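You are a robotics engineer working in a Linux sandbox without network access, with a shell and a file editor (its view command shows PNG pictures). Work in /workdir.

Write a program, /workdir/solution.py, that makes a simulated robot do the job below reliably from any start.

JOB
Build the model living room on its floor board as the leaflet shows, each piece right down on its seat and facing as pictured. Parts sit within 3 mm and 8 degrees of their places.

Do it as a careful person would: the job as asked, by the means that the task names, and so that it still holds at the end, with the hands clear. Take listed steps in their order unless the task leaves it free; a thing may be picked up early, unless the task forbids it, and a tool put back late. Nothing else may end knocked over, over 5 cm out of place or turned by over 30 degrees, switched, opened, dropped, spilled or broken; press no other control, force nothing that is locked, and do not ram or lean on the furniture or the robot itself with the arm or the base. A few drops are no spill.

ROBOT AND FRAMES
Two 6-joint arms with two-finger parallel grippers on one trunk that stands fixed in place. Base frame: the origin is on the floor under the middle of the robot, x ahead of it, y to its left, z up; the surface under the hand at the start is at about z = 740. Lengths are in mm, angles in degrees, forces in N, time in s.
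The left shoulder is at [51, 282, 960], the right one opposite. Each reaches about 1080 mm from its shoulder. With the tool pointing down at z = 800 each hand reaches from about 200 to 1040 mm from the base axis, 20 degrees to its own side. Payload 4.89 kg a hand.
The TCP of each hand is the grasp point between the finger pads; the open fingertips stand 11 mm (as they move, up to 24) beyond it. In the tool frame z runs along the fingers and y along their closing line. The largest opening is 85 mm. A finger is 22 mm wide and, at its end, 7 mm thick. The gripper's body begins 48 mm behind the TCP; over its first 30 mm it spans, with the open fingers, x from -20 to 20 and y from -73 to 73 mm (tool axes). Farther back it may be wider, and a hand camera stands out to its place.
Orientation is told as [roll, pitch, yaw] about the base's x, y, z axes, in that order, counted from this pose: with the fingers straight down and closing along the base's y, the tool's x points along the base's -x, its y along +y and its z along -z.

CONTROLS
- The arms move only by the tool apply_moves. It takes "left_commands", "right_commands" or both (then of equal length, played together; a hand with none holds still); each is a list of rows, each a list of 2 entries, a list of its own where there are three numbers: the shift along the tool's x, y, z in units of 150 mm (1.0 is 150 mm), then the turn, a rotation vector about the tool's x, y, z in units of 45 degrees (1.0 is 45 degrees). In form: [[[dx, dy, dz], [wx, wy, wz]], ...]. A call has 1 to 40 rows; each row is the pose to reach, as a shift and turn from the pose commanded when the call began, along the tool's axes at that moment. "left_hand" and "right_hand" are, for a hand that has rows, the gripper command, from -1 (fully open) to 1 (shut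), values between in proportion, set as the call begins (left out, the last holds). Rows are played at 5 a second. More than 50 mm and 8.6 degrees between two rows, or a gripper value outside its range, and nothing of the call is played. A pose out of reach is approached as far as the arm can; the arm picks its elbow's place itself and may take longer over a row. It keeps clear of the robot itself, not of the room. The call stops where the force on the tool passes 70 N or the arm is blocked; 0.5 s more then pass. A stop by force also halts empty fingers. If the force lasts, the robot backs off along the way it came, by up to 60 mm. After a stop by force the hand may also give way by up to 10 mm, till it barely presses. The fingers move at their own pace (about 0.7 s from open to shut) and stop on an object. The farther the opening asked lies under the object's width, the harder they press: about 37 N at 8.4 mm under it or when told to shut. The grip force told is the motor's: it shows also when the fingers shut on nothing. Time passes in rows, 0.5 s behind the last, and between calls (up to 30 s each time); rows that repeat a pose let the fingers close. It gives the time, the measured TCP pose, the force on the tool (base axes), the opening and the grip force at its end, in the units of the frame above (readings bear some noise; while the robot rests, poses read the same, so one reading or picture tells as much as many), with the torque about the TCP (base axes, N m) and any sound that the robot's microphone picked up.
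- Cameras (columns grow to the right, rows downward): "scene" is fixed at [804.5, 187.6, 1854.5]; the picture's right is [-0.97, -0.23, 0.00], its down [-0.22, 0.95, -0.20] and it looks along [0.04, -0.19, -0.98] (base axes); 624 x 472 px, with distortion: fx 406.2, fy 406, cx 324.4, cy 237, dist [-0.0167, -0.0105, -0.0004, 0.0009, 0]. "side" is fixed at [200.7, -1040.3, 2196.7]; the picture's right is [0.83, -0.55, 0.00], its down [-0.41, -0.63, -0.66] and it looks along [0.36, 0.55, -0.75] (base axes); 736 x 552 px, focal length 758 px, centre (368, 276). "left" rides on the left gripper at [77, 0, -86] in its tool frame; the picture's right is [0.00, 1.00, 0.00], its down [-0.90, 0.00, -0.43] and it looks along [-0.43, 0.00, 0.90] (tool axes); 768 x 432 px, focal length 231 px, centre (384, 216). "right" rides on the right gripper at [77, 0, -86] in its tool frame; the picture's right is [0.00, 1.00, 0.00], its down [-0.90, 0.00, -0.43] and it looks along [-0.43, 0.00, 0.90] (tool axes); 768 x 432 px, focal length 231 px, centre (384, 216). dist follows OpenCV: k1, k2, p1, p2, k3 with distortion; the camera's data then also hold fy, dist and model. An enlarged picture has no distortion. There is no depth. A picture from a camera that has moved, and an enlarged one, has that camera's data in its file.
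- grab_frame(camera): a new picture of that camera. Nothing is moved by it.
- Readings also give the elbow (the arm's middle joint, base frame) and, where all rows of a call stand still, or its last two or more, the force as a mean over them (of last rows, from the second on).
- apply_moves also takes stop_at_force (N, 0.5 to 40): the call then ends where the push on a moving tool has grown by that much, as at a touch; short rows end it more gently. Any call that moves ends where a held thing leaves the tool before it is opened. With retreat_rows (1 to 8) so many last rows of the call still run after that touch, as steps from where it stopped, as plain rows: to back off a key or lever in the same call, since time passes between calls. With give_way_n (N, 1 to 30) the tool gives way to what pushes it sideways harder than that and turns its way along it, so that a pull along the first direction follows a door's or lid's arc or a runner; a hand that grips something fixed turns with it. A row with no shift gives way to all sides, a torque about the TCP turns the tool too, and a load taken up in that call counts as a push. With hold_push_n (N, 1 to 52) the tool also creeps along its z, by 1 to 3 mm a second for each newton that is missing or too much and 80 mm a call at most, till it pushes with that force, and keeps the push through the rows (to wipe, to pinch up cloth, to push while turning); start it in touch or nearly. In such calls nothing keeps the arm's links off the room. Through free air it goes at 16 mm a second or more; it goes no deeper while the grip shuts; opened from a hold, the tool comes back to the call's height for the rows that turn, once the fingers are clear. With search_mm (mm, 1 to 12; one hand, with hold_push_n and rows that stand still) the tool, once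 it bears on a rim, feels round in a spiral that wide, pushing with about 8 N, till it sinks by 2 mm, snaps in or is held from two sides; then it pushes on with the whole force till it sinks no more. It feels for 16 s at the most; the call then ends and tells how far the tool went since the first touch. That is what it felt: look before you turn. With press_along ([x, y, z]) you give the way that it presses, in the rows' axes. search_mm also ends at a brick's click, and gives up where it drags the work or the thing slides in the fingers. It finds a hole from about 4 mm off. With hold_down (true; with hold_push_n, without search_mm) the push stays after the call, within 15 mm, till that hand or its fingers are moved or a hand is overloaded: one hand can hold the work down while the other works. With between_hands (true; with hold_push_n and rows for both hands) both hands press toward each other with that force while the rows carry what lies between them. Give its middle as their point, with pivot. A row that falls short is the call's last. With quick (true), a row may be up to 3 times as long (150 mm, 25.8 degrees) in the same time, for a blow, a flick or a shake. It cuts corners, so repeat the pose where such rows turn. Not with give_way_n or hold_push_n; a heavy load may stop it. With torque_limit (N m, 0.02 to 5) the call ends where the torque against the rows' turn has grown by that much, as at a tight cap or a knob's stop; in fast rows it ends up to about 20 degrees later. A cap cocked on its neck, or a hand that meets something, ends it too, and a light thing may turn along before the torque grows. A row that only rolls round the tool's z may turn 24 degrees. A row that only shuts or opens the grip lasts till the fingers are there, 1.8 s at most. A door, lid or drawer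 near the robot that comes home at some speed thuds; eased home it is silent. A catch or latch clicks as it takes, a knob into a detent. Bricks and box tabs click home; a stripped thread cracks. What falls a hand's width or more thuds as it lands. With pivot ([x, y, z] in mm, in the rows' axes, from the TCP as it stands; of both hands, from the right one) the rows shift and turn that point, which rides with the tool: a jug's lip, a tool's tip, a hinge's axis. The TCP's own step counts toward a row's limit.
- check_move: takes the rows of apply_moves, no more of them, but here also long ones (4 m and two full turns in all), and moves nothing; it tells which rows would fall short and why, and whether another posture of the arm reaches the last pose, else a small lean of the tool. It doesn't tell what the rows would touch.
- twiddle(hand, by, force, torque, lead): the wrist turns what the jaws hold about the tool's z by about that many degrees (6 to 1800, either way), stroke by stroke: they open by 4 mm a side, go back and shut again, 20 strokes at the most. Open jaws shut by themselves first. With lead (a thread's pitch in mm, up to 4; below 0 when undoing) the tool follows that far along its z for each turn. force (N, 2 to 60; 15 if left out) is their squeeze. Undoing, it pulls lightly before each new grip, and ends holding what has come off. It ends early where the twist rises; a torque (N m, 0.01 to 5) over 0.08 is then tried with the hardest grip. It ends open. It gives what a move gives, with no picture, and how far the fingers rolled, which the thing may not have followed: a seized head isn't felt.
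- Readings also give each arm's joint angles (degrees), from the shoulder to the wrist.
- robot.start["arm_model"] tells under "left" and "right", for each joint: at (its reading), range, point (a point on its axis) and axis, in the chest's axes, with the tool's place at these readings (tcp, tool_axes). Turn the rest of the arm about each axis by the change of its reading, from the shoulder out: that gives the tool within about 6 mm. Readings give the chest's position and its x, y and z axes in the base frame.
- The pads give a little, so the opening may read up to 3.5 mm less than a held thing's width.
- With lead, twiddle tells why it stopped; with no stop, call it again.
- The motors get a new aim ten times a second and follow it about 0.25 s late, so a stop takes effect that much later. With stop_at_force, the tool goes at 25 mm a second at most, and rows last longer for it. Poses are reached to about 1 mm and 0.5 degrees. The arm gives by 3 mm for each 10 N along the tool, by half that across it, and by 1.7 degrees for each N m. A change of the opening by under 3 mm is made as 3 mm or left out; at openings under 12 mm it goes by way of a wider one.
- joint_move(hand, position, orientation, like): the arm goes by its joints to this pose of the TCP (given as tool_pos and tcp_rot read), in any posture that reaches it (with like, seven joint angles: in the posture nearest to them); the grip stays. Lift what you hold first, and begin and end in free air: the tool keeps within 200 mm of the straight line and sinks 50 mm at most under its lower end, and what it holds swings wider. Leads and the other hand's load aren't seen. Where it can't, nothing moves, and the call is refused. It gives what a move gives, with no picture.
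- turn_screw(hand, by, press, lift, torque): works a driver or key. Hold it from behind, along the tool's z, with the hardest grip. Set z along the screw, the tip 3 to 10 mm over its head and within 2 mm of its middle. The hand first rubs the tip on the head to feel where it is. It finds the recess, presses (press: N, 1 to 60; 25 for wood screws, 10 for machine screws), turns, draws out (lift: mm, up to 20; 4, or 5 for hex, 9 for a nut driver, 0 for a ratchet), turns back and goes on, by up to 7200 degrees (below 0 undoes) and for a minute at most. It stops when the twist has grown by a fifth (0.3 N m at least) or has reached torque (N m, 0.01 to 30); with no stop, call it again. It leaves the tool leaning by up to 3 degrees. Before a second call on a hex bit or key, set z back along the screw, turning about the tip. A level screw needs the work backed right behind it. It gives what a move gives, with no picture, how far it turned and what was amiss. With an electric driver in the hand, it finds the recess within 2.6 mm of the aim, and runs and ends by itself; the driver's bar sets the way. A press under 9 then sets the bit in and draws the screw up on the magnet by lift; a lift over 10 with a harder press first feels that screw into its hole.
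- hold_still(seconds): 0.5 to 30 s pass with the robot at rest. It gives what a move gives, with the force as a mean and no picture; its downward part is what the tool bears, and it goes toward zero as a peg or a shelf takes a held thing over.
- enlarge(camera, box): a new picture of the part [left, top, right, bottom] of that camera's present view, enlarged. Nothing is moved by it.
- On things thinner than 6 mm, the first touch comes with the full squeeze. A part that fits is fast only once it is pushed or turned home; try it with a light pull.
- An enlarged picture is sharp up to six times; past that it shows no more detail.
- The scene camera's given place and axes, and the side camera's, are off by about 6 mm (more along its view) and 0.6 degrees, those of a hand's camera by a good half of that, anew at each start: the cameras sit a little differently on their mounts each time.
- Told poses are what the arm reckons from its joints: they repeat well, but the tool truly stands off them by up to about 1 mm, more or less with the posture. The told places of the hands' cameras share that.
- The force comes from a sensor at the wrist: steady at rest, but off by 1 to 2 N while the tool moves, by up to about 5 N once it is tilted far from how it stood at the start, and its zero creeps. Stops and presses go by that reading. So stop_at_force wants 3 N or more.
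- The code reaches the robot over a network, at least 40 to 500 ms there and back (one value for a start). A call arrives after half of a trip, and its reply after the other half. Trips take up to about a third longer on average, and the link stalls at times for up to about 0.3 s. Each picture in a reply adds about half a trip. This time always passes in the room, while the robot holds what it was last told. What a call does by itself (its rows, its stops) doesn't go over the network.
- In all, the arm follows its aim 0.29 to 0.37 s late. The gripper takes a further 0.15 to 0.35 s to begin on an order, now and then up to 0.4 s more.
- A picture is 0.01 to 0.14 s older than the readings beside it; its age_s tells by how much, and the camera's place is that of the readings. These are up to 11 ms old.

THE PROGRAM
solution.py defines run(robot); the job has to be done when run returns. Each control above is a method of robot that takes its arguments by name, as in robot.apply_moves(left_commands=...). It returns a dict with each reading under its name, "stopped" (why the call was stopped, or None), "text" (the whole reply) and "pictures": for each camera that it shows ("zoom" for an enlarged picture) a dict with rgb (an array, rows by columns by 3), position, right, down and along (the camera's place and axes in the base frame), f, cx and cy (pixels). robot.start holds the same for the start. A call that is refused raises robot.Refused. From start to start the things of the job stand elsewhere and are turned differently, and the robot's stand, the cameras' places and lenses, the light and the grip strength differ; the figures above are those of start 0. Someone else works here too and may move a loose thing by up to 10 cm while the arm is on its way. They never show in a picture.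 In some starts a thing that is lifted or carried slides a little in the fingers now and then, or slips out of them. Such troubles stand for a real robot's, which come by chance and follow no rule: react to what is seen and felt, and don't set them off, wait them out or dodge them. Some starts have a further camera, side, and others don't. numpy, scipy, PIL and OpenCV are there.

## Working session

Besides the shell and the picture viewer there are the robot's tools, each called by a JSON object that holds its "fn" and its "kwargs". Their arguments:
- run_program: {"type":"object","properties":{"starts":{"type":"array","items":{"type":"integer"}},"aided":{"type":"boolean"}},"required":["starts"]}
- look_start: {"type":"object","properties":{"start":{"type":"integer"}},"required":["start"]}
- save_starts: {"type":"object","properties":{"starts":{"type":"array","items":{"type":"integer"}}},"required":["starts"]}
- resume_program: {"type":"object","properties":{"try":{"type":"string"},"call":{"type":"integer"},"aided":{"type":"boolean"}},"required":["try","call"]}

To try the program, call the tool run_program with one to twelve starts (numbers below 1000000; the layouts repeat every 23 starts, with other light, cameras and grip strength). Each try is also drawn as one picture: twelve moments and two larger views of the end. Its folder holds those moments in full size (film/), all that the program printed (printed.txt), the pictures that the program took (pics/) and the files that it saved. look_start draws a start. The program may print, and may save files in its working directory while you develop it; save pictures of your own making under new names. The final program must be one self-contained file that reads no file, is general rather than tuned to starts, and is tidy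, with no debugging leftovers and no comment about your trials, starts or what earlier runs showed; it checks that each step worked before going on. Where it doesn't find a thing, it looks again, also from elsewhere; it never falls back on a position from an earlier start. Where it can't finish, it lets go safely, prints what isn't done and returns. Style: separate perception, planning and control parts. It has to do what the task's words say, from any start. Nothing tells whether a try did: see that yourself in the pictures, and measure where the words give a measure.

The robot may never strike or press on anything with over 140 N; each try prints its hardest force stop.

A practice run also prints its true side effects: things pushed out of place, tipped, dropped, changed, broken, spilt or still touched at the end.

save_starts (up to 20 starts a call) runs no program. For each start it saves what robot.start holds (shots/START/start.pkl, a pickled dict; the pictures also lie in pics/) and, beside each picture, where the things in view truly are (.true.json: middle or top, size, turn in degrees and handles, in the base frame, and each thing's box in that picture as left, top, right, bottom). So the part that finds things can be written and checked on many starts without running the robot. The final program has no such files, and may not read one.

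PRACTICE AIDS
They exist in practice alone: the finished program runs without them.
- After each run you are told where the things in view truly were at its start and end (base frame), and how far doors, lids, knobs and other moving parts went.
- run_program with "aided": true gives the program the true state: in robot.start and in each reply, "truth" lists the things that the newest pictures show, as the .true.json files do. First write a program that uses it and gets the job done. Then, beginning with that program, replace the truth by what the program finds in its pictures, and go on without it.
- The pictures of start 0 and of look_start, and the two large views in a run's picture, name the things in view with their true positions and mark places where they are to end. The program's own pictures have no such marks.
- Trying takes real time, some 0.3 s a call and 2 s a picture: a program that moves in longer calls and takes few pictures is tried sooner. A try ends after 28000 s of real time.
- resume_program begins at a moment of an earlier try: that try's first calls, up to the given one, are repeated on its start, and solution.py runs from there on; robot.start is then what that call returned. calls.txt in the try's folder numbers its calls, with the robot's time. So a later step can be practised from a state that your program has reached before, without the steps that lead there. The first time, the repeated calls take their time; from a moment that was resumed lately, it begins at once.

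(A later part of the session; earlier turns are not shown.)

```bash
cd /workdir && sed -n 1,330p src/p5_planning.py
```

```text
# ======================================================================================
# Planning: clearance and routes
# ======================================================================================

Load = namedtuple("Load", "piece pose width")  # pose: the piece's, in the tool frame


class Terrain:
    """The table and all on it as maps of heights, with the things widened by a margin."""

    CORNER, SHAPE, CELLS_PER_MM = np.array([300.0, -850.0]), (2100, 3200), 2

    def __init__(self, room, but=None):
        self.table, self.maps = room.table, {}
        self.shapes = sorted((apply(thing.pose, solid.corners) for thing in room.things(but)
                              for solid in thing.part.solids), key=lambda shape: shape[:, 2].max())

    def heights(self, margin):
        """In tenths of a mm over the table."""
        if margin not in self.maps:
            heights = self.maps[margin] = np.zeros(self.SHAPE, np.int16)
            ring = margin * unit([step for step in lattice(2, 1)[:, :2] if np.abs(step).max() == 2])
            for shape in self.shapes:
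                cells = (shape[:, None, :2] + ring - self.CORNER) * self.CELLS_PER_MM - 0.5
                border = cv2.convexHull(np.int32(16 * cells.reshape(-1, 2)[:, ::-1]).copy())
                cv2.fillConvexPoly(heights, border, 10 * (shape[:, 2].max() - self.table), shift=4)
        return self.maps[margin]

    def headroom(self, frames, points, margin):
        """For each frame, the least height over the terrain of points given in that frame."""
        frames = np.float32(frames).reshape(-1, 4, 4)
        world = frames[:, :3, :3] @ np.float32(points).T + frames[:, :3, 3:]
        row, column = (np.int32((world[:, k] - float(self.CORNER[k])) * self.CELLS_PER_MM)
                       .clip(0, self.SHAPE[k] - 1) for k in (0, 1))
        ground = self.heights(margin)[row, column] * np.float32(0.1)
        return (world[:, 2] - ground).min(axis=1) - self.table


@functools.cache
def hand_points(gap, wider):
    """Points on the fingers, and on the rest of the hand, swept between two openings."""
    boxes = hand_boxes(gap, wider)
    slim = boxes[:, 1, 0] - boxes[:, 0, 0] < 25
    return tuple(np.vstack([block(*box.T).cloud(spacing) for box in boxes[chosen]])
                 for chosen, spacing in ((slim, 4), (~slim, 9)))


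def arm_clear(hand, tools, terrain):
    """Whether the wrist's joints stay well over the terrain."""
    links = solve_arm(hand, np.reshape(tools, (-1, 4, 4))).links[:, 1:]
    frames = np.tile(np.eye(4), links.shape[:2] + (1, 1))
    frames[..., :3, 3] = links
    return terrain.headroom(frames, [0 * Z], 60).reshape(links.shape[:2]).min(axis=1) > 70


def in_the_open(hand, tools, gap, load, terrain, margin=12):
    """Whether hand, wrist and load keep a margin from everything in each of the poses."""
    points = list(hand_points(round(gap), round(gap)))
    if load:
        points.append(apply(load.pose, load.piece.part.cloud))
    headroom = terrain.headroom(tools, np.vstack(points), margin)
    return (headroom > margin - 2) & arm_clear(hand, tools, terrain)


def drawn_in(hand, tool, slack):
    """The pose, moved level toward the shoulder as far as the arm needs to keep some slack."""
    inward = unit((shoulder(hand) - solve_arm(hand, tool).links[-1]) * [1, 1, 0])
    for _ in range(3):
        tool = pose(inward * max(slack - solve_arm(hand, tool).slack, 0)) @ tool
    return tool


def stand_off(hand, tool, gap, terrain, least):
    """The pose, drawn back along the fingers, in which the empty hand is in the open."""
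    poses = [drawn_in(hand, tool @ shift(z=-back), 3) for back in np.arange(least, least + 50, 8)]
    for margin in (12, 4, 1):
        clear = in_the_open(hand, poses, gap, None, terrain, margin)
        if clear.any():
            return poses[clear.argmax()]
    return poses[-1]


def gate(hand, tool, gap, load, terrain):
    """The lowest pose over this one in which the hand and its load have some room all round."""
    poses = [drawn_in(hand, shift(z=up) @ tool, 2) for up in np.arange(HOVER, 160, 6)]
    return poses[in_the_open(hand, poses, gap, load, terrain, 8).argmax()]


def by_joints(hand, start, goal, step=45.0, step_angle=8.0):
    """Poses from start (left out) to goal along which all joints turn evenly."""
    ends, count = [solve_arm(hand, tool).joints for tool in (start, goal)], 1
    while True:
        path = [tool_at(hand, joints) for joints in np.linspace(*ends, count + 1)]
        excess = max(max(np.linalg.norm((b - a)[:3, 3]) / step, angle_between(a, b) / step_angle)
                     for a, b in itertools.pairwise(path))
        if excess <= 1:
            return path[1:-1] + [goal]
        count = int(np.ceil(count * excess))


def route(hand, start, goal, gap, load, terrain):
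    """The lowest way up, across and down that stays clear of everything, or None."""
    def rising(tool, height):
        slack = min(solve_arm(hand, tool).slack, 10)
        return [drawn_in(hand, shift(z=up) @ tool, min(slack + up / 10, 10))
                for up in np.linspace(0, height, int(np.ceil(height / 30)) + 1)]

    for extra in (0, 15, 30, 50, 75, 100, 130, 170, 220):
        top = max(start[2, 3], goal[2, 3]) + extra
        for heights in ((extra, 0), (0, extra), (top - start[2, 3], top - goal[2, 3])):
            up, down = rising(start, heights[0]), rising(goal, heights[1])
            across = [up[-1]] + by_joints(hand, up[-1], down[-1], 12, 4)
            if (in_the_open(hand, across, gap, load, terrain).all()
                    and in_the_open(hand, down[1:] + across[:1], gap, load, terrain, 1).all()):
                return up[1:] + by_joints(hand, up[-1], down[-1], 35 if load else 45) + down[-2::-1]
    return None


def aimed(target, azimuth, lean, spin, distance, raised=18.0):
    """The tool pose whose camera sees a target somewhat above the middle of its picture."""
    sight = pose(target) @ turn(Z, azimuth) @ turn(Y, -lean) @ turn(Z, spin) @ TOOL_DOWN
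    return sight @ shift(z=-distance) @ turn(Y, -raised) @ turn(Z, 90) @ inverse(CAMERA_MOUNT)


def viewpoints(hand, now, piece, frame, room, earlier=()):
    """Tool poses, best first, for a good look at a piece that is thought to be in a pose.

    They keep the hand higher than any piece whose place isn't known.
    """
    terrain, others, options = Terrain(room), room.blinds(piece), []
    middle, skin = apply(frame, piece.part.middle), apply(frame, thinned(60, piece.part.skin)[0]) + Z
    nearest = max(215, 2.4 * piece.part.radius)
    marked = [-frame[:3, k] for k, marks in ((1, piece.part.front), (2, piece.part.socket))
              if marks and abs(frame[2, k]) < 0.7][:1]
    sides = {heading(-marked[0]): 0, heading(marked[0]): 1} if marked else {
        heading(middle - shoulder(hand)): 0}
    if earlier:
        sides = {0: 0, 120: 0, 240: 0}
    for azimuth, aside, lean in itertools.product(sides, (0, -25, 25, -50, 50), (36, 48, 24, 12)):
        eye = apply(aimed(middle, azimuth + aside, lean, 0, nearest), CAMERA_MOUNT[:3, 3])
        cost = (sides[azimuth] + 5 * hidden_by(others, eye, skin).mean() + (aside / 50) ** 2
                + abs(lean - 36) / 25
                + sum(15 * max(0.45 - abs(unit(eye - middle) @ normal), 0) for normal in marked))
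        if earlier:
            cost = 5 * hidden_by(others, eye, skin).mean() + abs(lean - 36) / 25 + sum(
                8 * max(unit(eye - middle) @ unit(view.eye - middle) - 0.5, 0) for view in earlier)
        options += [(cost + farther / 100, aimed(middle, azimuth + aside, lean, spin, nearest + farther))
                    for spin in range(0, 360, 45) for farther in (0, 50, 120)]
    costs, tools = (np.array(column) for column in zip(*options))
    posture = solve_arm(hand, tools)
    costs += np.abs(posture.joints - solve_arm(hand, now).joints).max(axis=1) / 200
    order = np.argsort(costs)
    unseen = max((other.part.size[2] + 45 for other in room.lost()), default=0)
    order = order[(in_reach(posture, 10) & (tools[:, 2, 3] > room.table + unseen))[order]]
    return (tools[k] for k in order if in_the_open(hand, tools[k], FULL_GAP, None, terrain, 30)[0])


# ======================================================================================
# Planning: grasps and moves
# ======================================================================================

Grasps = namedtuple("Grasps", "poses widths centres costs")
# tipping: the (tool pose, span) stages by which the fingers tip a part before they grip it.
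Move = namedtuple("Move", "hand grasp width take opening target release cost tipping",
                  defaults=[()])

STEEPEST_TILT = 71
HOVER = 18.0
# From roomy to tight: the fingers' play on each side of a part, their clearance, and its cost.
ELBOW_ROOM = [(9, 7, 0.0), (6, 4, 0.3), (4, 2.5, 0.9), (3, 1, 2.0), (2, 0.4, 3.5)]


def pad_places(face, least_share):
    """Ways to lay a finger's pad on a rectangle, given as (low, high) in x and z.

    Gives rows of tilt, the fingertip's x and z, the x and z of the middle of contact, and cost.
    """
    side, back = (grid.ravel() for grid in np.mgrid[-10:11:2, 1:38:2])
    weight = np.minimum(back / 6, 1) * np.minimum((11.5 - np.abs(side)) / 5, 1) * (back < 30)
    middle, half = face.mean(axis=0), np.maximum(np.ptp(face, axis=0) / 2, 3)
    strides = np.clip(half // 15, 1.5, 4)
    tips = np.array(list(itertools.product(*(
        middle[k] + lattice(half[k] + 12, strides[k], [[1]])[:, 0] for k in (0, 1)))))
    rows = []
    for tilt in range(-180, 180, 5):
        cos, sin = np.cos(np.radians(tilt)), np.sin(np.radians(tilt))
        pad = np.c_[side * cos + back * sin, back * cos - side * sin]
        inside = (half + 1 - np.abs(tips[:, None] + pad - middle)).clip(0, 2).prod(axis=2) / 4
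        area, count = inside @ weight, inside.sum(axis=1) + 1e-6
        off_middle = (inside @ side / count / 8) ** 2 + ((inside @ back / count - 11) / 9) ** 2
        rows.append(np.c_[np.full(len(tips), tilt), tips, tips + inside @ pad / count[:, None],
                          off_middle, area][inside @ (back > 35) == 0])
    rows = np.vstack(rows)
    share = rows[:, 6] / rows[:, 6].max()
    rows[:, 5] -= 1.2 * np.log(share + 1e-6)
    rows = rows[share > least_share, :6]
    rows = rows[np.argsort(rows[:, 5])]
    kinds = np.c_[rows[:, 0], np.round((rows[:, 3:5] - middle) / strides), rows[:, 5] // 0.4]
    return rows[np.unique(kinds, axis=0, return_index=True)[1]]


def grasps_across(clamp, axis, least_share):
    """The ways to grip a solid across one of its axes, as a list of Grasps."""
    bases = {"x": [turn(Z, 90)], "y": [np.eye(4)], "z": [turn(X, 90)],
             "o": [turn(Z, angle) for angle in range(0, 180, 20)]}[axis]
    corners = apply(inverse(bases[0]), clamp.corners)
    near, far = corners[:, 1].min(), corners[:, 1].max()
    face = corners[corners[:, 1] > far - 0.3][:, ::2]
    places = pad_places(np.array([face.min(axis=0), face.max(axis=0)]), least_share)
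    tips, centres = (np.insert(places[:, k:k + 2], 1, (near + far) / 2, axis=1) for k in (1, 3))
    tilted = {tilt: turn(Y, tilt) @ TOOL_DOWN for tilt in set(places[:, 0])}
    poses = np.array([tilted[tilt] for tilt in places[:, 0]])
    poses[:, :3, 3] = tips - fingertip(far - near) * poses[:, :3, 2]
    return [Grasps(base @ poses @ turn(Z, flip), np.full(len(poses), far - near),
                   apply(base, centres), places[:, 5]) for base in bases for flip in (0, 180)]


@functools.cache
def grasps(part, fallen):
    """All ways to grip a part, as tool poses in its frame."""
    found = [some for clamp, axes in part.clamps[:None if fallen else 1]
             for axis in axes if fallen or axis != "z"
             for some in grasps_across(clamp, axis, 0.12 if fallen else 0.25)]
    poses, widths, centres, costs = (np.concatenate(column) for column in zip(*found))
    return Grasps(poses, widths, centres, costs + 2 * ~shows_a_corner(part, poses))


def shows_a_corner(part, tools):
    """Whether the hand's camera sees an end of a held part, and so where along it the grip is."""
    corners = block(*np.transpose([part.middle - part.size / 2, part.middle + part.size / 2])).corners
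    local = (corners - tools[:, None, :3, 3]) @ tools[:, :3, :3]
    bearing = np.degrees(np.arctan2(*(local - CAMERA_MOUNT[:3, 3]).T[::2])).T
    nearer_half = local[..., 2] <= np.median(local[..., 2], axis=1, keepdims=True)
    return ((bearing > -55) & (bearing < 12) & nearer_half).any(axis=1)


def grasps_for(piece):
    """The grasps of its part, with those like the ones that have failed made dearer."""
    poses, widths, centres, costs = grasps(piece.part, not upright(piece.pose))
    if piece.part.clamps[0][1] == "o" and abs(piece.pose[2, 2]) < 0.9:
        rolled = turn(Z, heading(piece.pose[2]))
        poses, centres = rolled @ poses, apply(rolled, centres)
    for failed in piece.failed_grasps:
        costs = costs + 2 * (np.sum(poses[:, :3, :3] * failed[:3, :3], axis=(1, 2)) > 2.9)
    return Grasps(poses, widths, centres, costs)


def posture_costs(hand, tools):
    """How awkward each tool pose, and the one a little over it, is for the arm."""
    tilt = np.degrees(np.arccos(-tools[:, 2, 2].clip(-1, 1)))
    costs = np.full(len(tools), np.inf)
    fair = (tilt < STEEPEST_TILT) & (np.abs(tools[:, 2, 1]) < 0.9)
    low, high = solve_arm(hand, tools[fair]), solve_arm(hand, shift(z=HOVER) @ tools[fair])
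    strain = 3 * np.exp(-np.minimum(low.slack, high.slack).clip(0) / 5)
    costs[fair] = np.where(in_reach(low) & in_reach(high), (tilt[fair] / 50) ** 2 + strain
                           + (low.joints[:, 5] / 300) ** 2 + 8 * tools[fair, 2, 1] ** 2, np.inf)
    return costs


def over_the_table(tools, widths, terrain):
    """A quick test of which tool poses keep the hand off the table."""
    clear = np.zeros(len(tools), bool)
    for width in np.unique(widths):
        boxes, chosen = hand_boxes(width), tools[widths == width, 2]
        lowest = (chosen[:, :3] @ boxes.mean(axis=1).T
                  - np.abs(chosen[:, :3]) @ np.ptp(boxes, axis=1).T / 2).min(axis=1)
        clear[widths == width] = chosen[:, 3] + lowest > terrain.table + 1.8
    return clear


def elbow_room(hand, tools, widths, terrain, letting_go):
    """For each tool pose, the opening that there is room for and the cost of its tightness."""
    openings, costs = np.zeros(len(tools)), np.full(len(tools), np.inf)
    free = arm_clear(hand, tools, terrain)
    for (play, margin, cost), width in itertools.product(ELBOW_ROOM, np.unique(np.round(widths))):
        chosen = np.flatnonzero(free & np.isinf(costs) & (np.round(widths) == width))
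        opening = min(width + (play + 2 if letting_go else 2 * play), FULL_GAP)
        fingers, body = hand_points(width, opening)
        for points, aside, over, back in ((fingers, margin, 1.8, 0), (body, 7, margin + 4, 0),
                                          (fingers, margin, 2, 25), (body, 7, 4, 45)):
            chosen = chosen[terrain.headroom(tools[chosen] @ shift(z=-back), points, aside) > over]
        lowest = terrain.headroom(tools[chosen], fingers, margin)
        openings[chosen], costs[chosen] = opening, cost + (4 - lowest).clip(0) ** 2 / 5
    return openings, costs


def fits_hand(part, tool, gap, margin=3.5):
    """Whether the part stays out of the hand's way; the tool is given in the part's frame."""
    boxes, points = hand_boxes(gap + 9), apply(inverse(tool), part.cloud)[:, None]
    return not ((points > boxes[:, 0] - margin) & (points < boxes[:, 1] + margin)).all(axis=2).any()


def best_move(hand, piece, start, target, terrain, limit=np.inf):
    """The cheapest way for a hand to take a piece from one pose to another, or None.

    With start None, it is the cheapest way to put the piece there.
    """
    part, (poses, widths, centres, costs) = piece.part, grasps_for(piece)
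    levers = np.linalg.norm(((centres - part.balance) @ target[:3, :3].T)[:, :2], axis=1)
    costs, order = costs + levers / 40, np.arange(len(poses))
    for frame in [target] if start is None else [target, start]:
        order = order[poses[order, :3, 2] @ frame[2, :3] < -np.cos(np.radians(STEEPEST_TILT))]
        order = order[over_the_table(frame @ poses[order], widths[order], terrain)]
        costs[order] += posture_costs(hand, frame @ poses[order])
    order, best = order[np.argsort(costs[order])], None
    for first in range(0, min(len(order), 6000), 150):
        batch = order[first:first + 150]
        batch = batch[costs[batch] < limit]
        if not len(batch):
            break
        releases, tight = elbow_room(hand, target @ poses[batch], widths[batch], terrain, True)
        totals, openings = costs[batch] + tight, releases.copy()
        if start is not None:
            left = totals < limit
            openings[left], tight = elbow_room(hand, start @ poses[batch[left]],
                                               widths[batch[left]], terrain, False)
            totals[left] += tight
        for k in np.argsort(totals):
            grasp, width = poses[batch[k]], widths[batch[k]]
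            if totals[k] < limit and fits_hand(part, grasp, width):
                limit, take = totals[k], None if start is None else start @ grasp
                best = Move(hand, grasp, width, take, openings[k], target, releases[k], limit)
    return best


def cheapest_move(piece, start, targets, terrain):
    """The best move by either hand to one of the (pose, extra cost) targets, or None."""
    best = None
```

```bash
cd /workdir && sed -n 331,700p src/p5_planning.py
```

```text
    for (target, extra), hand in itertools.product(targets, HANDS):
        limit = best.cost - extra if best else np.inf
        move = limit > 0 and best_move(hand, piece, start, target, terrain, limit)
        best = move._replace(cost=move.cost + extra) if move else best
    return best


def like_targets(part, place, start):
    """The poses that are as good as a place, with the costs of turning a part to them."""
    return sorted(((like, angle_between(start, like) / (90 if part.turns else 400))
                   for like in part.likes(nearest_like(part, place, start), 40)),
                  key=lambda target: target[1])


def leant(target, lean):
    """A target with its top leaning a little toward the robot, which spares the arm's reach."""
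    return turn(Y, -lean, target[:3, 3] - 10 * X) @ target


def within_reach(hand, load, target):
    """The target, leant by a little if need be, such that the arm can take the load there."""
    targets = np.array([leant(target, lean) for lean in np.arange(0, 2.6, 0.5)])
    costs = posture_costs(hand, targets @ inverse(load.pose))
    return next(iter(targets[np.isfinite(costs)]), None)


def astride(grasp, width, depth, skew):
    """A grasp of a slab's top, skewed with both fingertips over the edge, and the span it takes."""
    side, sin, cos = np.sign(skew), abs(np.sin(np.radians(skew))), np.cos(np.radians(skew))
    deep = max(depth, (8 + width * sin) / cos)
    span = width * cos + deep * sin
    skewed = shift(z=deep - depth) @ turn(X, skew, (0, side * width / 2, fingertip(width)))
    return grasp @ skewed @ shift(y=side * (width - span) / 2), span


def tipping_stages(hand, piece, grasp, width, terrain):
    """The (tool pose, span)s by which the fingers draw a slab's top in till they lie flat on it."""
    tool = piece.pose @ grasp
    side = np.sign(tool[:3, 1] @ (shoulder(hand) - tool[:3, 3]))
    depth = piece.part.size[2] - grasp[2, 3] + fingertip(width)
    near_edge = apply(tool, (0, side * width / 2, grasp[2, 3]))
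    skewed, spans = zip(*(astride(grasp, width, depth, side * skew) for skew in range(0, 46, 2)))
    stages = []
    for lean in range(0, 31, 2):
        slab = turn(tool[:3, 0], side * lean, near_edge) @ piece.pose
        reached = np.flatnonzero(in_reach(solve_arm(hand, slab @ np.array(skewed)), 4))
        if not len(reached) or terrain.headroom(slab, piece.part.cloud, 3) < -1:
            break
        stages.append((slab @ skewed[reached[0]], spans[reached[0]]))
        if reached[0] == 0:
            return stages
    return []


def tipping_move(piece, target, terrain):
    """A move for a slab that stands out of reach: the fingers come aslant and tip it into reach."""
    hand, part, start = nearer_hand(piece.middle), piece.part, piece.pose
    poses, widths, centres, costs = grasps_for(piece)
    plumb = np.flatnonzero(((start @ poses)[:, 2, 2] < -0.999) & (widths < 35))
    releases, snug = elbow_room(hand, target @ poses[plumb], widths[plumb], terrain, True)
    costs = (costs[plumb] + np.linalg.norm((centres[plumb] - part.balance)[:, :2], axis=1) / 60
             + posture_costs(hand, target @ poses[plumb]) + snug
             + (solve_arm(hand, start @ poses[plumb]).slack / 90) ** 2)
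    for cost, k, release in sorted(zip(costs, plumb, releases)):
        stages = (np.isfinite(cost) and fits_hand(part, poses[k], widths[k])
                  and tipping_stages(hand, piece, poses[k], widths[k], terrain))
        if stages:
            take, span = stages[0]
            opening, tight = elbow_room(hand, take[None], np.array([span]), terrain, False)
            if np.isfinite(tight) and fits_hand(part, inverse(start) @ take, span, 1.5):
                return Move(hand, poses[k], widths[k], take, opening[0], target, release, cost, stages)
    return None


def free_spots(piece, room, terrain):
    """Places on the table, in easy reach and best first, with room to put a piece down."""
    spots = room.ground(30, piece.part.radius + 40)
    reach = from_shoulders(spots).min(axis=0)
    spots = spots[(reach > 560) & (reach < 830)]
    frames = np.array([pose(spot) for spot in spots * [1, 1, 0] + room.table * Z])
    radius = np.hypot(*piece.part.size[:2]) / 2 if upright(piece.pose) else piece.part.radius
    roomy = sum(terrain.headroom(frames, [0 * Z], round(radius) + margin) > -1
                for margin in (70, 45, 25))
    costs, chosen = np.linalg.norm(spots - piece.middle, axis=1) - 110 * roomy, []
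    for k in np.argsort(costs):
        if roomy[k] and all(np.linalg.norm(spots[k] - other) > 150 for other in chosen):
            chosen.append(spots[k])
    return chosen[:6]


def landing(hand, load, room):
    """A pose on the table, upright if may be, where the hand can put its load down, or None."""
    piece, terrain = load.piece, Terrain(room, load.piece)
    for rest, spot in itertools.product(piece.part.rests(), free_spots(piece, room, terrain)):
        targets = np.array([pose(spot) @ turn(Z, angle) @ rest for angle in range(0, 360, 20)])
        tools = targets @ inverse(load.pose)
        costs = posture_costs(hand, tools) + elbow_room(
            hand, shift(z=3) @ tools, np.full(len(tools), load.width), terrain, True)[1]
        if np.isfinite(costs.min()):
            return targets[costs.argmin()]
    return None


def move_to_seat(piece, start, seat, terrain):
    """The best move onto a seat, or None; with start None, whichever way it could be gripped."""
    likes = like_targets(piece.part, seat, piece.pose if start is None else start)
    price = 0.5 if piece.part in WALLS else 2.0
    targets = [(leant(like, lean), extra + price * lean + 8 * (lean > 3))
               for lean in (0, 1, 2, 3, 5) for like, extra in likes]
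    return cheapest_move(piece, start, targets, terrain)


def rocked(piece, lean):
    """The pose into which fingers that come a little aslant rock a piece as they shut."""
    frame = turn(Y, -lean, piece.middle + piece.part.size[2] / 3 * Z) @ piece.pose
    sunk = piece.corners[:, 2].min() - apply(frame, piece.part.hull.corners)[:, 2].min()
    return shift(z=sunk) @ frame


def move_to_stop(piece, stop, terrain):
    """A move of an upright piece to a place on the table, or None."""
    targets = like_targets(piece.part, stop, piece.pose)
    return (cheapest_move(piece, piece.pose, targets, terrain)
            or tipping_move(piece, stop, terrain)
            or cheapest_move(piece, rocked(piece, 2.5), targets, terrain)
            or cheapest_move(piece, rocked(piece, 5), targets, terrain))


def move_to_rest(piece, start, spot, rest, terrain):
    likes = [rest] if upright(rest) else piece.part.likes(rest, 90)
    targets = [(pose(spot) @ turn(Z, angle) @ like, 0) for angle in range(0, 360, 60) for like in likes]
    return cheapest_move(piece, start, targets, terrain)


def clearing_move(piece, room):
    """A move to a free part of the table; it turns a fallen piece upright, or part of the way."""
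    def moves_to(rests):
        for spot, rest in itertools.product(spots[:2], rests):
            if move := move_to_rest(piece, piece.pose, spot, rest, terrain):
                yield spot, move

    terrain = Terrain(room, piece)
    spots, aimless = free_spots(piece, room, terrain)[:3], []
    if upright(piece.pose):
        moves = (move_to_stop(piece, pose(spot) @ turn(Z, -90), terrain) for spot in spots)
        return next(filter(None, moves), None)
    for spot, move in moves_to(piece.part.rests()):
        if upright(move.target) or move_to_rest(piece, move.target, spot, np.eye(4), terrain):
            return move
        aimless.append((spot, move))
    return next(itertools.chain(moves_to(piece.part.tiptoes()), aimless), (None, None))[1]


def plan(piece, seat, room):
    """The next move for a piece and whether it leads to the seat or only to a better grip.

    With no move, it tells whether the seat (and not the piece's own place) lacks the room.
    """
    terrain = Terrain(room, piece)
    ideal, direct = (move_to_seat(piece, start, seat, terrain) for start in (None, piece.pose))
    if ideal is None or direct and direct.cost < ideal.cost + 4.5:
        return direct, True
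    clearing = clearing_move(piece, room)
    spots = free_spots(piece, room, terrain) if clearing else []
    for spot, angle in itertools.product(spots, (0, -45, 45, -90, 90)):
        stop = pose(spot) @ turn(Z, heading(seat[:3, 0]) + angle)
        onward = move_to_seat(piece, stop, seat, terrain)
        move = onward and onward.cost < ideal.cost + 4 and move_to_stop(piece, stop, terrain)
        if move and not (direct and direct.cost < max(move.cost, onward.cost) + 1.5):
            return move, False
    return (direct, True) if direct else (clearing, False)


def in_the_way(piece, room, seat=None):
    """The piece, a loose one if may be, that keeps the hands from a piece or its seat, or None."""
    def crowding(other):
        apart = np.linalg.norm(other.corners[:, None, :2] - cloud[::5, :2], axis=2).min()
        inside = other.part.hull.distance(apply(inverse(other.pose), cloud)).min()
        return other.corners[:, 2].max() - cloud[:, 2].min() + 50 - min(apart, inside)

    def free_of(others):
        if seat is None:
            return clearing_move(piece, room.without(others))
        return move_to_seat(piece, None, seat, Terrain(room.without(others), piece))

    cloud = apply(piece.pose if seat is None else seat, piece.part.cloud)
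    carriers = [other.seat.on for other in room.pieces if other.seat]
    near = [other for other in room.things(piece)
            if other in room.pieces and other.part not in carriers and crowding(other) > 0]
    near.sort(key=lambda other: (other.seat is not None, -crowding(other)))
    if not (near and free_of(near)):
        return None
    return next(other for count, other in enumerate(near, 1) if free_of(near[:count]))


# ======================================================================================
# Planning: a wall that lies flat, and is too wide for the fingers
# ======================================================================================

# holds: for each hand in use, the tool's pose in the part's frame; path: the part's poses.
Haul = namedtuple("Haul", "holds path")

DRAG_TURN = 0.28  # degrees that fingertips can turn a slab for each mm that they drag it


def end_holds(part, frame, axis, tilt):
    """For each hand, the hold that sets its shut fingertips against one end of a slab."""
    slab, holds = part.solids[0], {}
    along = apply(turn(axis, tilt), unit(frame[2, :3] * (axis - 1)))
    for hand, side in HANDS.items():
        out = axis * np.copysign(1, side * frame[1, :3] @ axis)
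        end = pose(slab.middle + out * np.ptp(slab.corners @ axis) / 2,
                   np.c_[out, np.cross(along, out), along])
        holds[hand] = end @ turn(Y, -12) @ shift(11, 0, -fingertip(0))
    return holds


def parted(holds, by):
    """The two holds, each drawn away from the other."""
    out = unit((holds["left"] - holds["right"])[:3, 3])
    return {hand: pose(by * side * out) @ holds[hand] for hand, side in HANDS.items()}


def can_follow(holds, path):
    """Whether the arms, keeping apart, reach these holds on a part all along its path."""
    postures = [solve_arm(hand, np.array(path) @ hold) for hand, hold in holds.items()]
    links = [np.hstack(np.linspace(p.links[:, :-1], p.links[:, 1:], 5)) for p in postures]
    return (all(in_reach(posture, 8).all() for posture in postures)
            and all(np.linalg.norm(a[:, None] - b[:, :, None], axis=3).min() > 160
                    for a, b in itertools.pairwise(links)))


def glide(part, start, target, step, step_angle):
    """Poses from start to target between which the part's middle goes straight."""
    ends = [frame @ pose(part.middle) for frame in (start, target)]
    return [start] + [frame @ pose(-part.middle) for frame in line(*ends, step, step_angle)]


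def two_handed_haul(piece, start, target, axis, terrain):
    """A way for both hands to lift a slab by its ends along an axis to a target, or None."""
    def fits(holds):
        return all(terrain.headroom(frame @ hold, np.vstack(hand_points(0, 0)), 3) > 2
                   and arm_clear(hand, frame @ hold, terrain)
                   for hand, hold in holds.items() for frame in (start, target))

    def clear(holds, path):
        return all(in_the_open(hand, np.array(path) @ hold, 0, Load(piece, inverse(hold), 0),
                               terrain).all() for hand, hold in holds.items())

    rise = apply(target - start, piece.part.middle)[2]
    for tilt in (35, -35, 25, -25, 45, -45, 10, -10):
        holds = end_holds(piece.part, start, axis, tilt)
        if can_follow(holds, [start, target]) and fits(holds) and fits(parted(holds, 10)):
            for up in max(rise, 0) + np.arange(20, 160, 25):
                across = glide(piece.part, shift(z=up) @ start, shift(z=up - rise) @ target, 20, 5)
                if can_follow(holds, across) and clear(holds, across):
                    return Haul(holds, [start, *line(start, across[0], 15, 5), *across[1:],
                                        *line(across[-1], target, 8, 5)])
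    return None


def dragging_haul(piece, target, terrain):
    """A way for one hand's open fingertips to drag a slab over the table to a target, or None."""
    path = glide(piece.part, piece.pose, target, 8, 3)
    if len(path) < 5 or terrain.headroom(np.array(path[3:]), piece.part.cloud, 3).min() < -3:
        return None
    top = apply(piece.pose, piece.part.core) + 10 * Z
    frames = np.array([shift(z=30) @ piece.pose, *path])
    for tilt, hand, azimuth in itertools.product(range(0, 55, 10), HANDS, (0, 30, -30, 70, -70)):
        tool = pose(top) @ turn(Z, azimuth) @ turn(Y, -tilt) @ TOOL_DOWN
        hold = inverse(piece.pose) @ tool @ shift(-11 * np.sign(tilt), 0, -fingertip(FULL_GAP))
        if (can_follow({hand: hold}, frames)
                and in_the_open(hand, frames @ hold, FULL_GAP, None, terrain, 8).all()):
            return Haul({hand: hold}, path)
    return None


def righting_hauls(piece, room):
    """Tries at the next haul toward standing a fallen wall up, the most direct ones first."""
    def raising(start, spot):
        return two_handed_haul(piece, start, pose(spot) @ turn(Z, heading(start[:3, 0])), X, terrain)

    def slid(spot, angle=0):
        return pose((spot - piece.middle) * [1, 1, 0]) @ turn(Z, angle, piece.middle) @ piece.pose

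    terrain, spots = Terrain(room, piece), room.ground(20, piece.part.radius)
    spots = spots[~room.over_board(spots, 75)]
    spots = spots[np.argsort(np.linalg.norm(spots - piece.middle, axis=1))]
    reach = from_shoulders(spots).max(axis=0)
    shared = spots[reach < 950]
    lifted = piece.corners[:, 2].min() > room.table + 5
    yield from (raising(piece.pose, spot) for spot in shared[::7]
                if lifted or np.linalg.norm(spot - piece.middle) < 100)
    if lifted:
        flat = pose(axes=swing(piece.pose[:3, 1], piece.pose[2, 1] * Z)[:3, :3] @ piece.pose[:3, :3])
        flat = pose(-apply(flat, piece.part.middle)) @ shift(z=piece.part.size[1] / 2) @ flat
        for axis, spot in itertools.product((X, Z), shared[::7]):
            yield two_handed_haul(piece, piece.pose, pose(spot) @ flat, axis, terrain)
    square = -heading(piece.pose[:3, 0]) % 180 - 90
    for spot in shared:
        limit = DRAG_TURN * np.linalg.norm((spot - piece.middle)[:2])
        for angle in set(np.clip(square + np.array([-20, 0, 20]), -limit, limit)):
            if all(raising(slid(spot, angle + error), spot) for error in (-6, 6)):
                yield dragging_haul(piece, slid(spot, angle), terrain)
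    yield from (raising(piece.pose, spot) for spot in shared[::7])
    for spot in spots[np.argsort(reach)][::3]:
        yield dragging_haul(piece, slid(spot), terrain)


def righting_haul(piece, room):
    flat = piece.part in WALLS and abs(piece.pose[2, 1]) > 0.6
    return next(filter(None, righting_hauls(piece, room)), None) if flat else None
```

```bash
cd /workdir && cat src/p6_control.py
```

```text
# ======================================================================================
# Control
# ======================================================================================

# How high over its seat a piece may be reckoned to stop, when lowered and when pressed, and be home.
HOME_WITHIN, PRESSED_WITHIN = 2.4, 1.6
SEARCHES = 3


class Setback(Exception):
    """A step didn't go as planned."""


class Unseen(Setback):
    """A piece doesn't show where it was thought to be."""


class Arm:
    """One arm: its readings, what it holds, and its moves."""

    def __init__(self, robot, hand):
        self.robot, self.hand = robot, hand
        self.bias, self.load = np.zeros(6), None
        self.home = shift(420, 480 * HANDS[hand], 1050) @ TOOL_DOWN
        self.note(robot.start)

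    def note(self, reply):
        def reading(name):
            return reply[f"{self.hand}_{name}"]

        axes = Rotation.from_euler("xyz", reading("tcp_rot"), degrees=True).as_matrix()
        self.told = pose(reading("tool_pos"), axes) @ TOOL_DOWN
        self.gap, self.squeeze = reading("finger_gap"), reading("grip_force")
        self.force = np.array(reading("contact_force"))

    def stands_at(self, tool):
        """Takes note of where the tool really is at the present readings."""
        self.bias = np.r_[(tool - self.told)[:3, 3], turn_between(self.told, tool)]

    @property
    def tool(self):
        return motion(self.bias, self.told[:3, 3]) @ self.told

    def rows(self, path):
        return [[(step[:3, 3] / 150).tolist(), (turn_between(np.eye(4), step) / 45).tolist()]
                for step in inverse(self.tool) @ np.array(path)]

    def follow(self, path, gap=None, **options):
        """Moves through the poses; tells why the robot stopped short, if it did."""
        if gap is not None:
            options[f"{self.hand}_hand"] = float(np.clip(1 - 2 * gap / FULL_GAP, -1, 1))
        for first in range(0, len(path), 40):
            rows = self.rows(path[first:first + 40])
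            reply = self.robot.apply_moves(**{f"{self.hand}_commands": rows}, **options)
            self.note(reply)
            if reply["stopped"]:
                return reply["stopped"]
        return None

    def through(self, *poses, step=25.0, **options):
        """Moves in straight lines and comes to rest."""
        path = [row for a, b in itertools.pairwise([self.tool, *poses]) for row in line(a, b, step, 5)]
        return self.follow(path + path[-1:], **options)

    def reach(self, *poses, **options):
        """Like through, for a way on which nothing should stop the arm."""
        stopped = self.through(*poses, **options)
        if stopped:
            raise Setback(stopped)

    def press_down(self, path, force, **options):
        """Like follow, bearing down all the while."""
        down = -Z @ self.tool[:3, :3]
        return self.follow(path, hold_push_n=force, press_along=down.tolist(), **options)

    def set_gap(self, gap):
        self.follow([self.tool] * 3, gap)

    def grip(self, width, gently):
        """Shuts the fingers on a thing; gently: no farther than it takes to hold it."""
        for gap in (width - 3, width - 6) if gently else (0, 0):
            self.set_gap(gap)
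            if self.squeeze > 5:
                return

    @property
    def empty(self):
        return self.gap < 1.5 or self.squeeze < 1.5

    def over(self, target, height):
        """The tool pose that holds the load at a height over its target."""
        return shift(z=height) @ target @ inverse(self.load.pose)

    def height_over(self, target):
        if self.empty:
            raise Setback("it has slipped out of the fingers")
        return (self.tool @ self.load.pose - target)[2, 3]


class Worker:
    """Looks at, picks up and puts down single pieces."""

    def __init__(self, robot):
        self.robot, self.room = robot, Room()
        self.eyes = Eyes(robot, self.room)
        self.arms = {hand: Arm(robot, hand) for hand in HANDS}

    # ---- Getting about

    def go(self, arm, goal, gap=None):
        if distance(arm.tool, goal) < 6 and angle_between(arm.tool, goal) < 4:
            return arm.reach(goal, gap=gap)
        terrain = Terrain(self.room, arm.load and arm.load.piece)
        path = route(arm.hand, arm.tool, goal, arm.gap if gap is None else gap, arm.load, terrain)
        if path is None:
            raise Setback("there is no clear way")
        stopped = arm.follow(path + path[-1:], gap)
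        if stopped:
            raise Setback(stopped)

    def use(self, hand):
        """Parks every arm but the given one, and gives that."""
        for arm in self.arms.values():
            if arm.hand != hand and distance(arm.tool, arm.home) > 20:
                self.go(arm, arm.home, FULL_GAP)
        return self.arms.get(hand)

    def back_off(self, arm, distance=45.0):
        """Draws the empty hand back along its fingers and on till it is in the open."""
        arm.through(stand_off(arm.hand, arm.tool, arm.gap, Terrain(self.room), distance))

    # ---- Looking

    def overviews(self):
        """A view of the whole table from each fixed camera, with the arms out of the way."""
        for camera in ("scene", "side"):
            if camera in self.eyes.lenses:
                self.use(None)
                yield camera, self.eyes.overview(camera)

    def further_views(self):
        """Views for what the first overview doesn't show: from the side, then from the hands."""
        if "side" in self.eyes.lenses:
            self.use(None)
            yield self.eyes.align("side", self.eyes.overview("side"))
        for (hand, side), aside, azimuth in itertools.product(HANDS.items(), (330, 60), (0, 50)):
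            arm = self.use(hand)
            self.go(arm, aimed(self.room.board.middle + side * aside * Y, -side * azimuth, 30, 0, 420),
                    FULL_GAP)
            yield self.eyes.wide(arm)

    def board_shots(self):
        """Three (hand, view, fit)s of the board from each hand, or none if it doesn't show."""
        room, shots = self.room, []
        for hand, side in HANDS.items():
            arm = self.use(hand)
            for azimuth, lean, spin in ((0, 22, 0), (85, 38, 20), (10, 28, 165)):
                self.go(arm, aimed(room.board.middle + (-20, 30, 0), -side * azimuth, lean,
                                   -side * spin, 290, 8), FULL_GAP)
                view = self.eyes.middling(arm)
                fit = fit_board(room, view, 27)
                if fit.support > 0.5:
                    shots.append((hand, view, fit))
            if sum(shot[0] == hand for shot in shots) < 2:
                return []
        return shots

    def get_bearings(self):
        """Finds the board, calibrates the cameras on it, and finds the pieces."""
        room = self.room
        for camera, view in itertools.chain(self.overviews(), self.overviews()):
            room.board.pose = find_board(room, view)
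            if room.board.pose is not None:
                room.leaflet.pose = find_leaflet(room, view)
                shots = self.board_shots()
                if shots:
                    self.eyes.calibrate(shots)
                    room.centre = room.board.pose[:3, 3]
                    room.leaflet.pose = find_leaflet(room, self.eyes.align(camera, view))
                    return self.track_down(view)
                room.board.pose = None
        raise Setback("the floor board isn't to be seen")

    def survey(self):
        """Checks all pieces from above and looks for those that aren't where they were."""
        view = next(self.overviews())[1]
        follow_board(self.room, view, 120)
        recheck(self.room, view, self.room.pieces)
        self.track_down(view)

    def track_down(self, first_view):
        """Searches one view after another for the lost pieces: upright, and then fallen."""
        room, views = self.room, itertools.chain([first_view], self.further_views())
        sought = [piece for piece in room.lost() if piece.searches < SEARCHES]
        for piece in sought:
            piece.searches += 1
        while sought and (view := next(views, None)):
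            ground = room.ground(3)
            ground = ground[view.contains(ground)]
            for piece in sought:
                if piece.last_pose is None:
                    self.follow_up(piece, search(piece.part, [np.eye(4)], view, ground, room.blinds()))
            for piece in sought:
                if piece.pose is None:
                    sightings = search(piece.part, piece.part.rests(), view, ground, room.blinds())[:3]
                    if piece.last_pose is not None and view is first_view:
                        sightings.append(Sighting(room.sunk(piece.part, piece.last_pose), LIKELY, 1))
                    self.examine(piece, sorted(sightings, key=lambda lead: -lead.quality))
            sought = [piece for piece in sought if piece.pose is None]

    def follow_up(self, piece, sightings):
        """Takes a sure sighting as it is, and has a close look at doubtful ones."""
        for sighting in sightings[:3]:
            if sighting.quality > SURE:
                piece.pose = sighting.pose
                return
            with contextlib.suppress(Unseen):
                self.inspect(piece, sighting.pose, *self.look_at(piece, sighting.pose))
                return

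    def examine(self, piece, leads):
        """Looks from several sides at the places where a piece may lie anyhow, till it is found."""
        room, part, visited = self.room, piece.part, []
        for lead, *_ in leads:
            if piece.pose is None and all(distance(lead @ pose(part.middle), at) > 40 for at in visited):
                visited.append(lead @ pose(part.middle))
                with contextlib.suppress(Unseen):
                    views = []
                    for _ in range(3):
                        views.append(self.view_of(piece, lead, views)[1])
                    found = find_tumbled(part, lead, room.space_around(part, lead), views, room.blinds())
                    if found.quality > 0.8 * LIKELY:
                        frame = room.laid_level(part, found.pose)
                        self.inspect(piece, frame, *self.look_at(piece, frame))

    def view_of(self, piece, frame, earlier=()):
        """Takes a view, unlike the earlier ones, of a piece's supposed place; gives arm and view."""
        arm = self.use(nearer_hand(frame[:3, 3]))
        place = next(viewpoints(arm.hand, arm.tool, piece, frame, self.room, earlier), None)
        if place is None:
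            raise Unseen("there is no place to see it from")
        self.go(arm, place, FULL_GAP)
        return arm, self.eyes.wide(arm)

    def look_at(self, piece, frame):
        """Takes a wide and a close view, with a hand's camera, of where a piece is thought to be."""
        arm, wide = self.view_of(piece, frame)
        return wide, self.eyes.close(arm, wide, apply(frame, piece.part.hull.corners), 20)

    def inspect(self, piece, frame, wide, close):
        """Measures a loose piece, thought to be near a pose, and its neighbours from close by.

        Tells whether it shows which way round the piece is.
        """
        room, part = self.room, piece.part
        recheck(room, wide, [other for other in room.loose()
                             if other is not piece and distance(other.pose, frame) < 220])
        others = room.blinds(piece)
        sighting = find_near(part, frame, close, others)
        frame, clear = right_way_round(part, sighting.pose, [close], others)
        if frame is not sighting.pose:
            sighting = find_near(part, room.laid_level(part, frame), close, others, [3])
        if sighting.quality < LIKELY or clashes(part, sighting.pose, others):
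            piece.lose()
            raise Unseen("it isn't where it was")
        piece.pose = sighting.pose
        return clear

    def check_seated(self, piece, seat, wide, close):
        """Whether the views show a piece right down on its seat; if so, that is noted."""
        room, part = self.room, piece.part
        place = nearest_like(part, room.seat_pose(seat), piece.pose)
        if distance(piece.pose, place) > 8 or angle_between(piece.pose, place) > 15:
            return False
        correction = board_correction(room, wide)
        fit = refit(part, inverse(correction) @ place, close, (1, 1, 1.5, 1.5, 1.5, 2),
                    others=room.blinds(piece))
        found = correction @ fit.pose
        place = nearest_like(part, place, found)
        if fit.support > 0.6 and distance(found, place) < 2.2 and angle_between(found, place) < 5:
            piece.pose, piece.seat = place, seat
        return piece.seat is seat

    def measure_load(self, arm, exactly):
        """The held piece's pose as the hand's camera shows it; exactly: taken against the board."""
        piece, others = arm.load.piece, self.room.blinds(arm.load.piece)
        wide = self.eyes.wide(arm)
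        fit = find_held(piece.part, arm.tool @ arm.load.pose, arm.tool @ shift(z=10), wide, others)
        piece.pose = fit.pose
        if exactly:
            close = self.eyes.close(arm, wide, piece.corners, 6)
            fit = find_held(piece.part, fit.pose, arm.tool @ shift(z=10), close, others)
            piece.pose = fit.pose
        if fit.support < 0.45:
            raise Setback("it doesn't show between the fingers")
        arm.load = arm.load._replace(pose=inverse(arm.tool) @ fit.pose)
        if exactly:
            if self.room.over_board(piece.middle) and follow_board(self.room, wide, 24):
                raise Setback("the floor board has been moved")
            arm.stands_at(board_correction(self.room, wide) @ arm.tool)
        return arm.tool @ arm.load.pose

    # ---- Handling

    def close_in(self, arm, piece, move):
        """Brings the open fingers round a piece; gives the pose before, and the piece's drift."""
        room = self.room
        ready = stand_off(arm.hand, move.take, move.opening, Terrain(room), 30)
        self.go(arm, ready, move.opening)
        close = self.eyes.close(arm, self.eyes.wide(arm), piece.corners, 12)
        sighting = find_near(piece.part, piece.pose, close, room.blinds(piece), (6, 24))
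        drift = sighting.pose @ inverse(piece.pose)
        if (sighting.quality < 0.8 * LIKELY
                or np.linalg.norm(apply(drift, piece.middle) - piece.middle) > 4):
            if piece.attempts > 1:
                piece.failed_grasps.append(move.grasp)
            piece.lose()
            raise Setback("it has been moved")
        nudge = pose(apply(drift, move.take[:3, 3]) - move.take[:3, 3])
        if arm.through(*(drawn_in(arm.hand, nudge @ tool, 1) for tool in (ready, move.take)),
                       step=5, stop_at_force=5):
            self.give_up(arm, piece, move, ready, "the fingers met something on their way to it")
        return ready, nudge

    def give_up(self, arm, piece, move, ready, reason):
        """Draws the fingers back from a grasp that has failed."""
        arm.set_gap(move.opening)
        arm.through(ready)
        piece.failed_grasps.append(move.grasp)
        piece.lose()
        raise Setback(reason)

    def pick_up(self, arm, piece, move):
        ready, nudge = self.close_in(arm, piece, move)
        stages, jammed = [drawn_in(arm.hand, nudge @ tool, 1) for tool, _ in move.tipping], False
        if stages:
            arm.set_gap(move.tipping[0][1] + 5)
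            jammed = arm.through(*stages, step=4, stop_at_force=20)
        if not jammed:
            arm.grip(move.width, gently=piece.part in FRAIL)
        if jammed or arm.empty or not -5 < arm.gap - move.width < (9 if stages else 4):
            if stages:
                arm.set_gap(move.tipping[0][1] + 5)
                arm.through(stages[0], step=3, stop_at_force=15)
            self.give_up(arm, piece, move, ready, "the fingers didn't shut on it")
        arm.load, piece.seat = Load(piece, inverse(move.grasp), move.width), None
        arm.reach(drawn_in(arm.hand, shift(z=HOVER) @ arm.tool, 2), step=9)
        self.measure_load(arm, False)

    def line_up(self, arm, target):
        """Brings the load over its target till the pictures agree; gives the target as aimed at."""
        piece = arm.load.piece
        self.go(arm, gate(arm.hand, arm.over(target, 0), arm.gap, arm.load,
                          Terrain(self.room, piece)))
        for _ in range(4):
            held = self.measure_load(arm, True)
            aim = within_reach(arm.hand, arm.load, nearest_like(piece.part, target, held))
            if aim is None:
                raise Setback("it can't be put down as it is held")
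            hover = arm.over(aim, HOVER)
            if distance(hover, arm.tool) < 4 and angle_between(hover, arm.tool) < 3:
                break
            above = arm.over(aim, max(HOVER, (held - aim)[2, 3]))
            arm.reach(drawn_in(arm.hand, above, 1), hover, step=5, stop_at_force=6)
        return aim

    def lower(self, arm, target, force):
        """Lowers the load till it bears; tells how high over its target it stopped."""
        arm.through(arm.over(target, 12), arm.over(target, -8), step=2, stop_at_force=force)
        return arm.height_over(target)

    def feel_for_seat(self, arm, target):
        """Rubs the load round on what it bears on till it drops in; tells how high it ends."""
        arm.press_down([arm.tool] * 2, 16, search_mm=4)
        return arm.height_over(target)

    def let_go(self, arm, place, opening):
        arm.load.piece.pose, arm.load = place, None
        arm.set_gap(opening)
        self.back_off(arm)

    def set_down(self, arm, move):
        """Puts the load on the table, to take it anew."""
        target = self.line_up(arm, move.target)
        self.lower(arm, target, 4)
        self.let_go(arm, nearest_like(arm.load.piece.part, move.target, target), move.release)

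    def mount(self, arm, move, seat):
        """Puts the load on its seat and looks whether it sits there."""
        piece = arm.load.piece
        for _ in range(3):
            target = self.line_up(arm, move.target)
            if (self.lower(arm, target, 12) < HOME_WITHIN
                    or self.feel_for_seat(arm, target) < PRESSED_WITHIN):
                break
            arm.reach(drawn_in(arm.hand, shift(z=HOVER - 5) @ arm.tool, 1), step=6)
        else:
            piece.failed_grasps.append(move.grasp)
            raise Setback("it won't go down on its seat")
        self.let_go(arm, nearest_like(piece.part, self.room.seat_pose(seat), target), move.release)
        wide = self.eyes.wide(arm)
        return self.check_seated(piece, seat, wide, self.eyes.close(arm, wide, piece.corners, 10))

    def drag(self, piece, haul):
        """Slides a flat piece over the table under one hand's fingertips."""
        (hand, hold), = haul.holds.items()
        arm, tools = self.use(hand), [frame @ hold for frame in haul.path]
        self.go(arm, shift(z=30) @ tools[0], FULL_GAP)
        arm.through(shift(z=-6) @ tools[0], step=3, stop_at_force=6)
        stopped = arm.press_down([arm.tool] * 2 + tools[1:], 10)
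        piece.pose = level(piece.pose, arm.tool @ inverse(hold))
        self.back_off(arm, 10)
        self.back_off(arm, 25)
        if stopped:
            raise Setback(stopped)

    def both(self, holds, path, **options):
        """Moves both hands such that the frame in which they have these holds follows the path."""
        for first in range(0, len(path), 40):
            frames = np.array(path[first:first + 40])
            reply = self.robot.apply_moves(**options, **{
                f"{hand}_commands": arm.rows(frames @ holds[hand]) for hand, arm in self.arms.items()})
            for arm in self.arms.values():
                arm.note(reply)
            if reply["stopped"]:
                return reply["stopped"]
        return None

    def lift_by_the_ends(self, piece, haul):
        """Carries a piece that is pinched between the shut fingers of both hands."""
        start, apart = haul.path[0], parted(haul.holds, 10)
        for hand, arm in self.arms.items():
            self.go(arm, stand_off(hand, start @ apart[hand], 0, Terrain(self.room), 30), 0)
            self.eyes.wide(arm)
            arm.reach(start @ apart[hand], step=5, stop_at_force=6)
        self.both(parted(haul.holds, -4), [start] * 2, stop_at_force=6)
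        holds = {hand: inverse(start) @ arm.tool for hand, arm in self.arms.items()}
        stopped = self.both(holds, [start] * 2 + haul.path, hold_push_n=12, between_hands=True)
        piece.pose = self.arms["right"].tool @ inverse(holds["right"]) if stopped else haul.path[-1]
        holds = {hand: arm.tool for hand, arm in self.arms.items()}
        self.both(parted(holds, 10), [np.eye(4)] * 2, stop_at_force=30)
        for arm in self.arms.values():
            self.back_off(arm)
        if stopped:
            raise Setback(stopped)

    def put_aside(self, arm):
        """Sets the load down on the table by feel."""
        target = landing(arm.hand, arm.load, self.room)
        if target is None:
            raise Setback("there is no place to put it down")
        self.go(arm, drawn_in(arm.hand, arm.over(target, 45), 2))
        self.lower(arm, target, 4)
        self.let_go(arm, target, min(arm.load.width + 25, FULL_GAP))

    def recover(self):
        """Gets the hands empty and into the open after a setback."""
        for arm in self.arms.values():
            if arm.load:
                arm.note(self.robot.hold_still(seconds=1))
            if arm.load and arm.empty:
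                piece = arm.load.piece
                piece.pose, arm.load = arm.tool @ arm.load.pose, None
                piece.lose()
                arm.through(drawn_in(arm.hand, shift(z=40) @ arm.tool, 3), step=10)
            if arm.load or not in_the_open(arm.hand, arm.tool, arm.gap, None, Terrain(self.room), 30):
                arm.through(drawn_in(arm.hand, shift(z=40) @ arm.tool, 3), step=10)
            if arm.load:
                self.put_aside(arm)

    def free_hands(self):
        """The last resort: lowers what is still held onto whatever is under it, and lets go."""
        for arm in self.arms.values():
            if arm.load:
                arm.through(shift(z=self.room.table - arm.tool[2, 3]) @ arm.tool, step=5, stop_at_force=4)
                self.let_go(arm, arm.tool @ arm.load.pose, min(arm.gap + 12, FULL_GAP))
```

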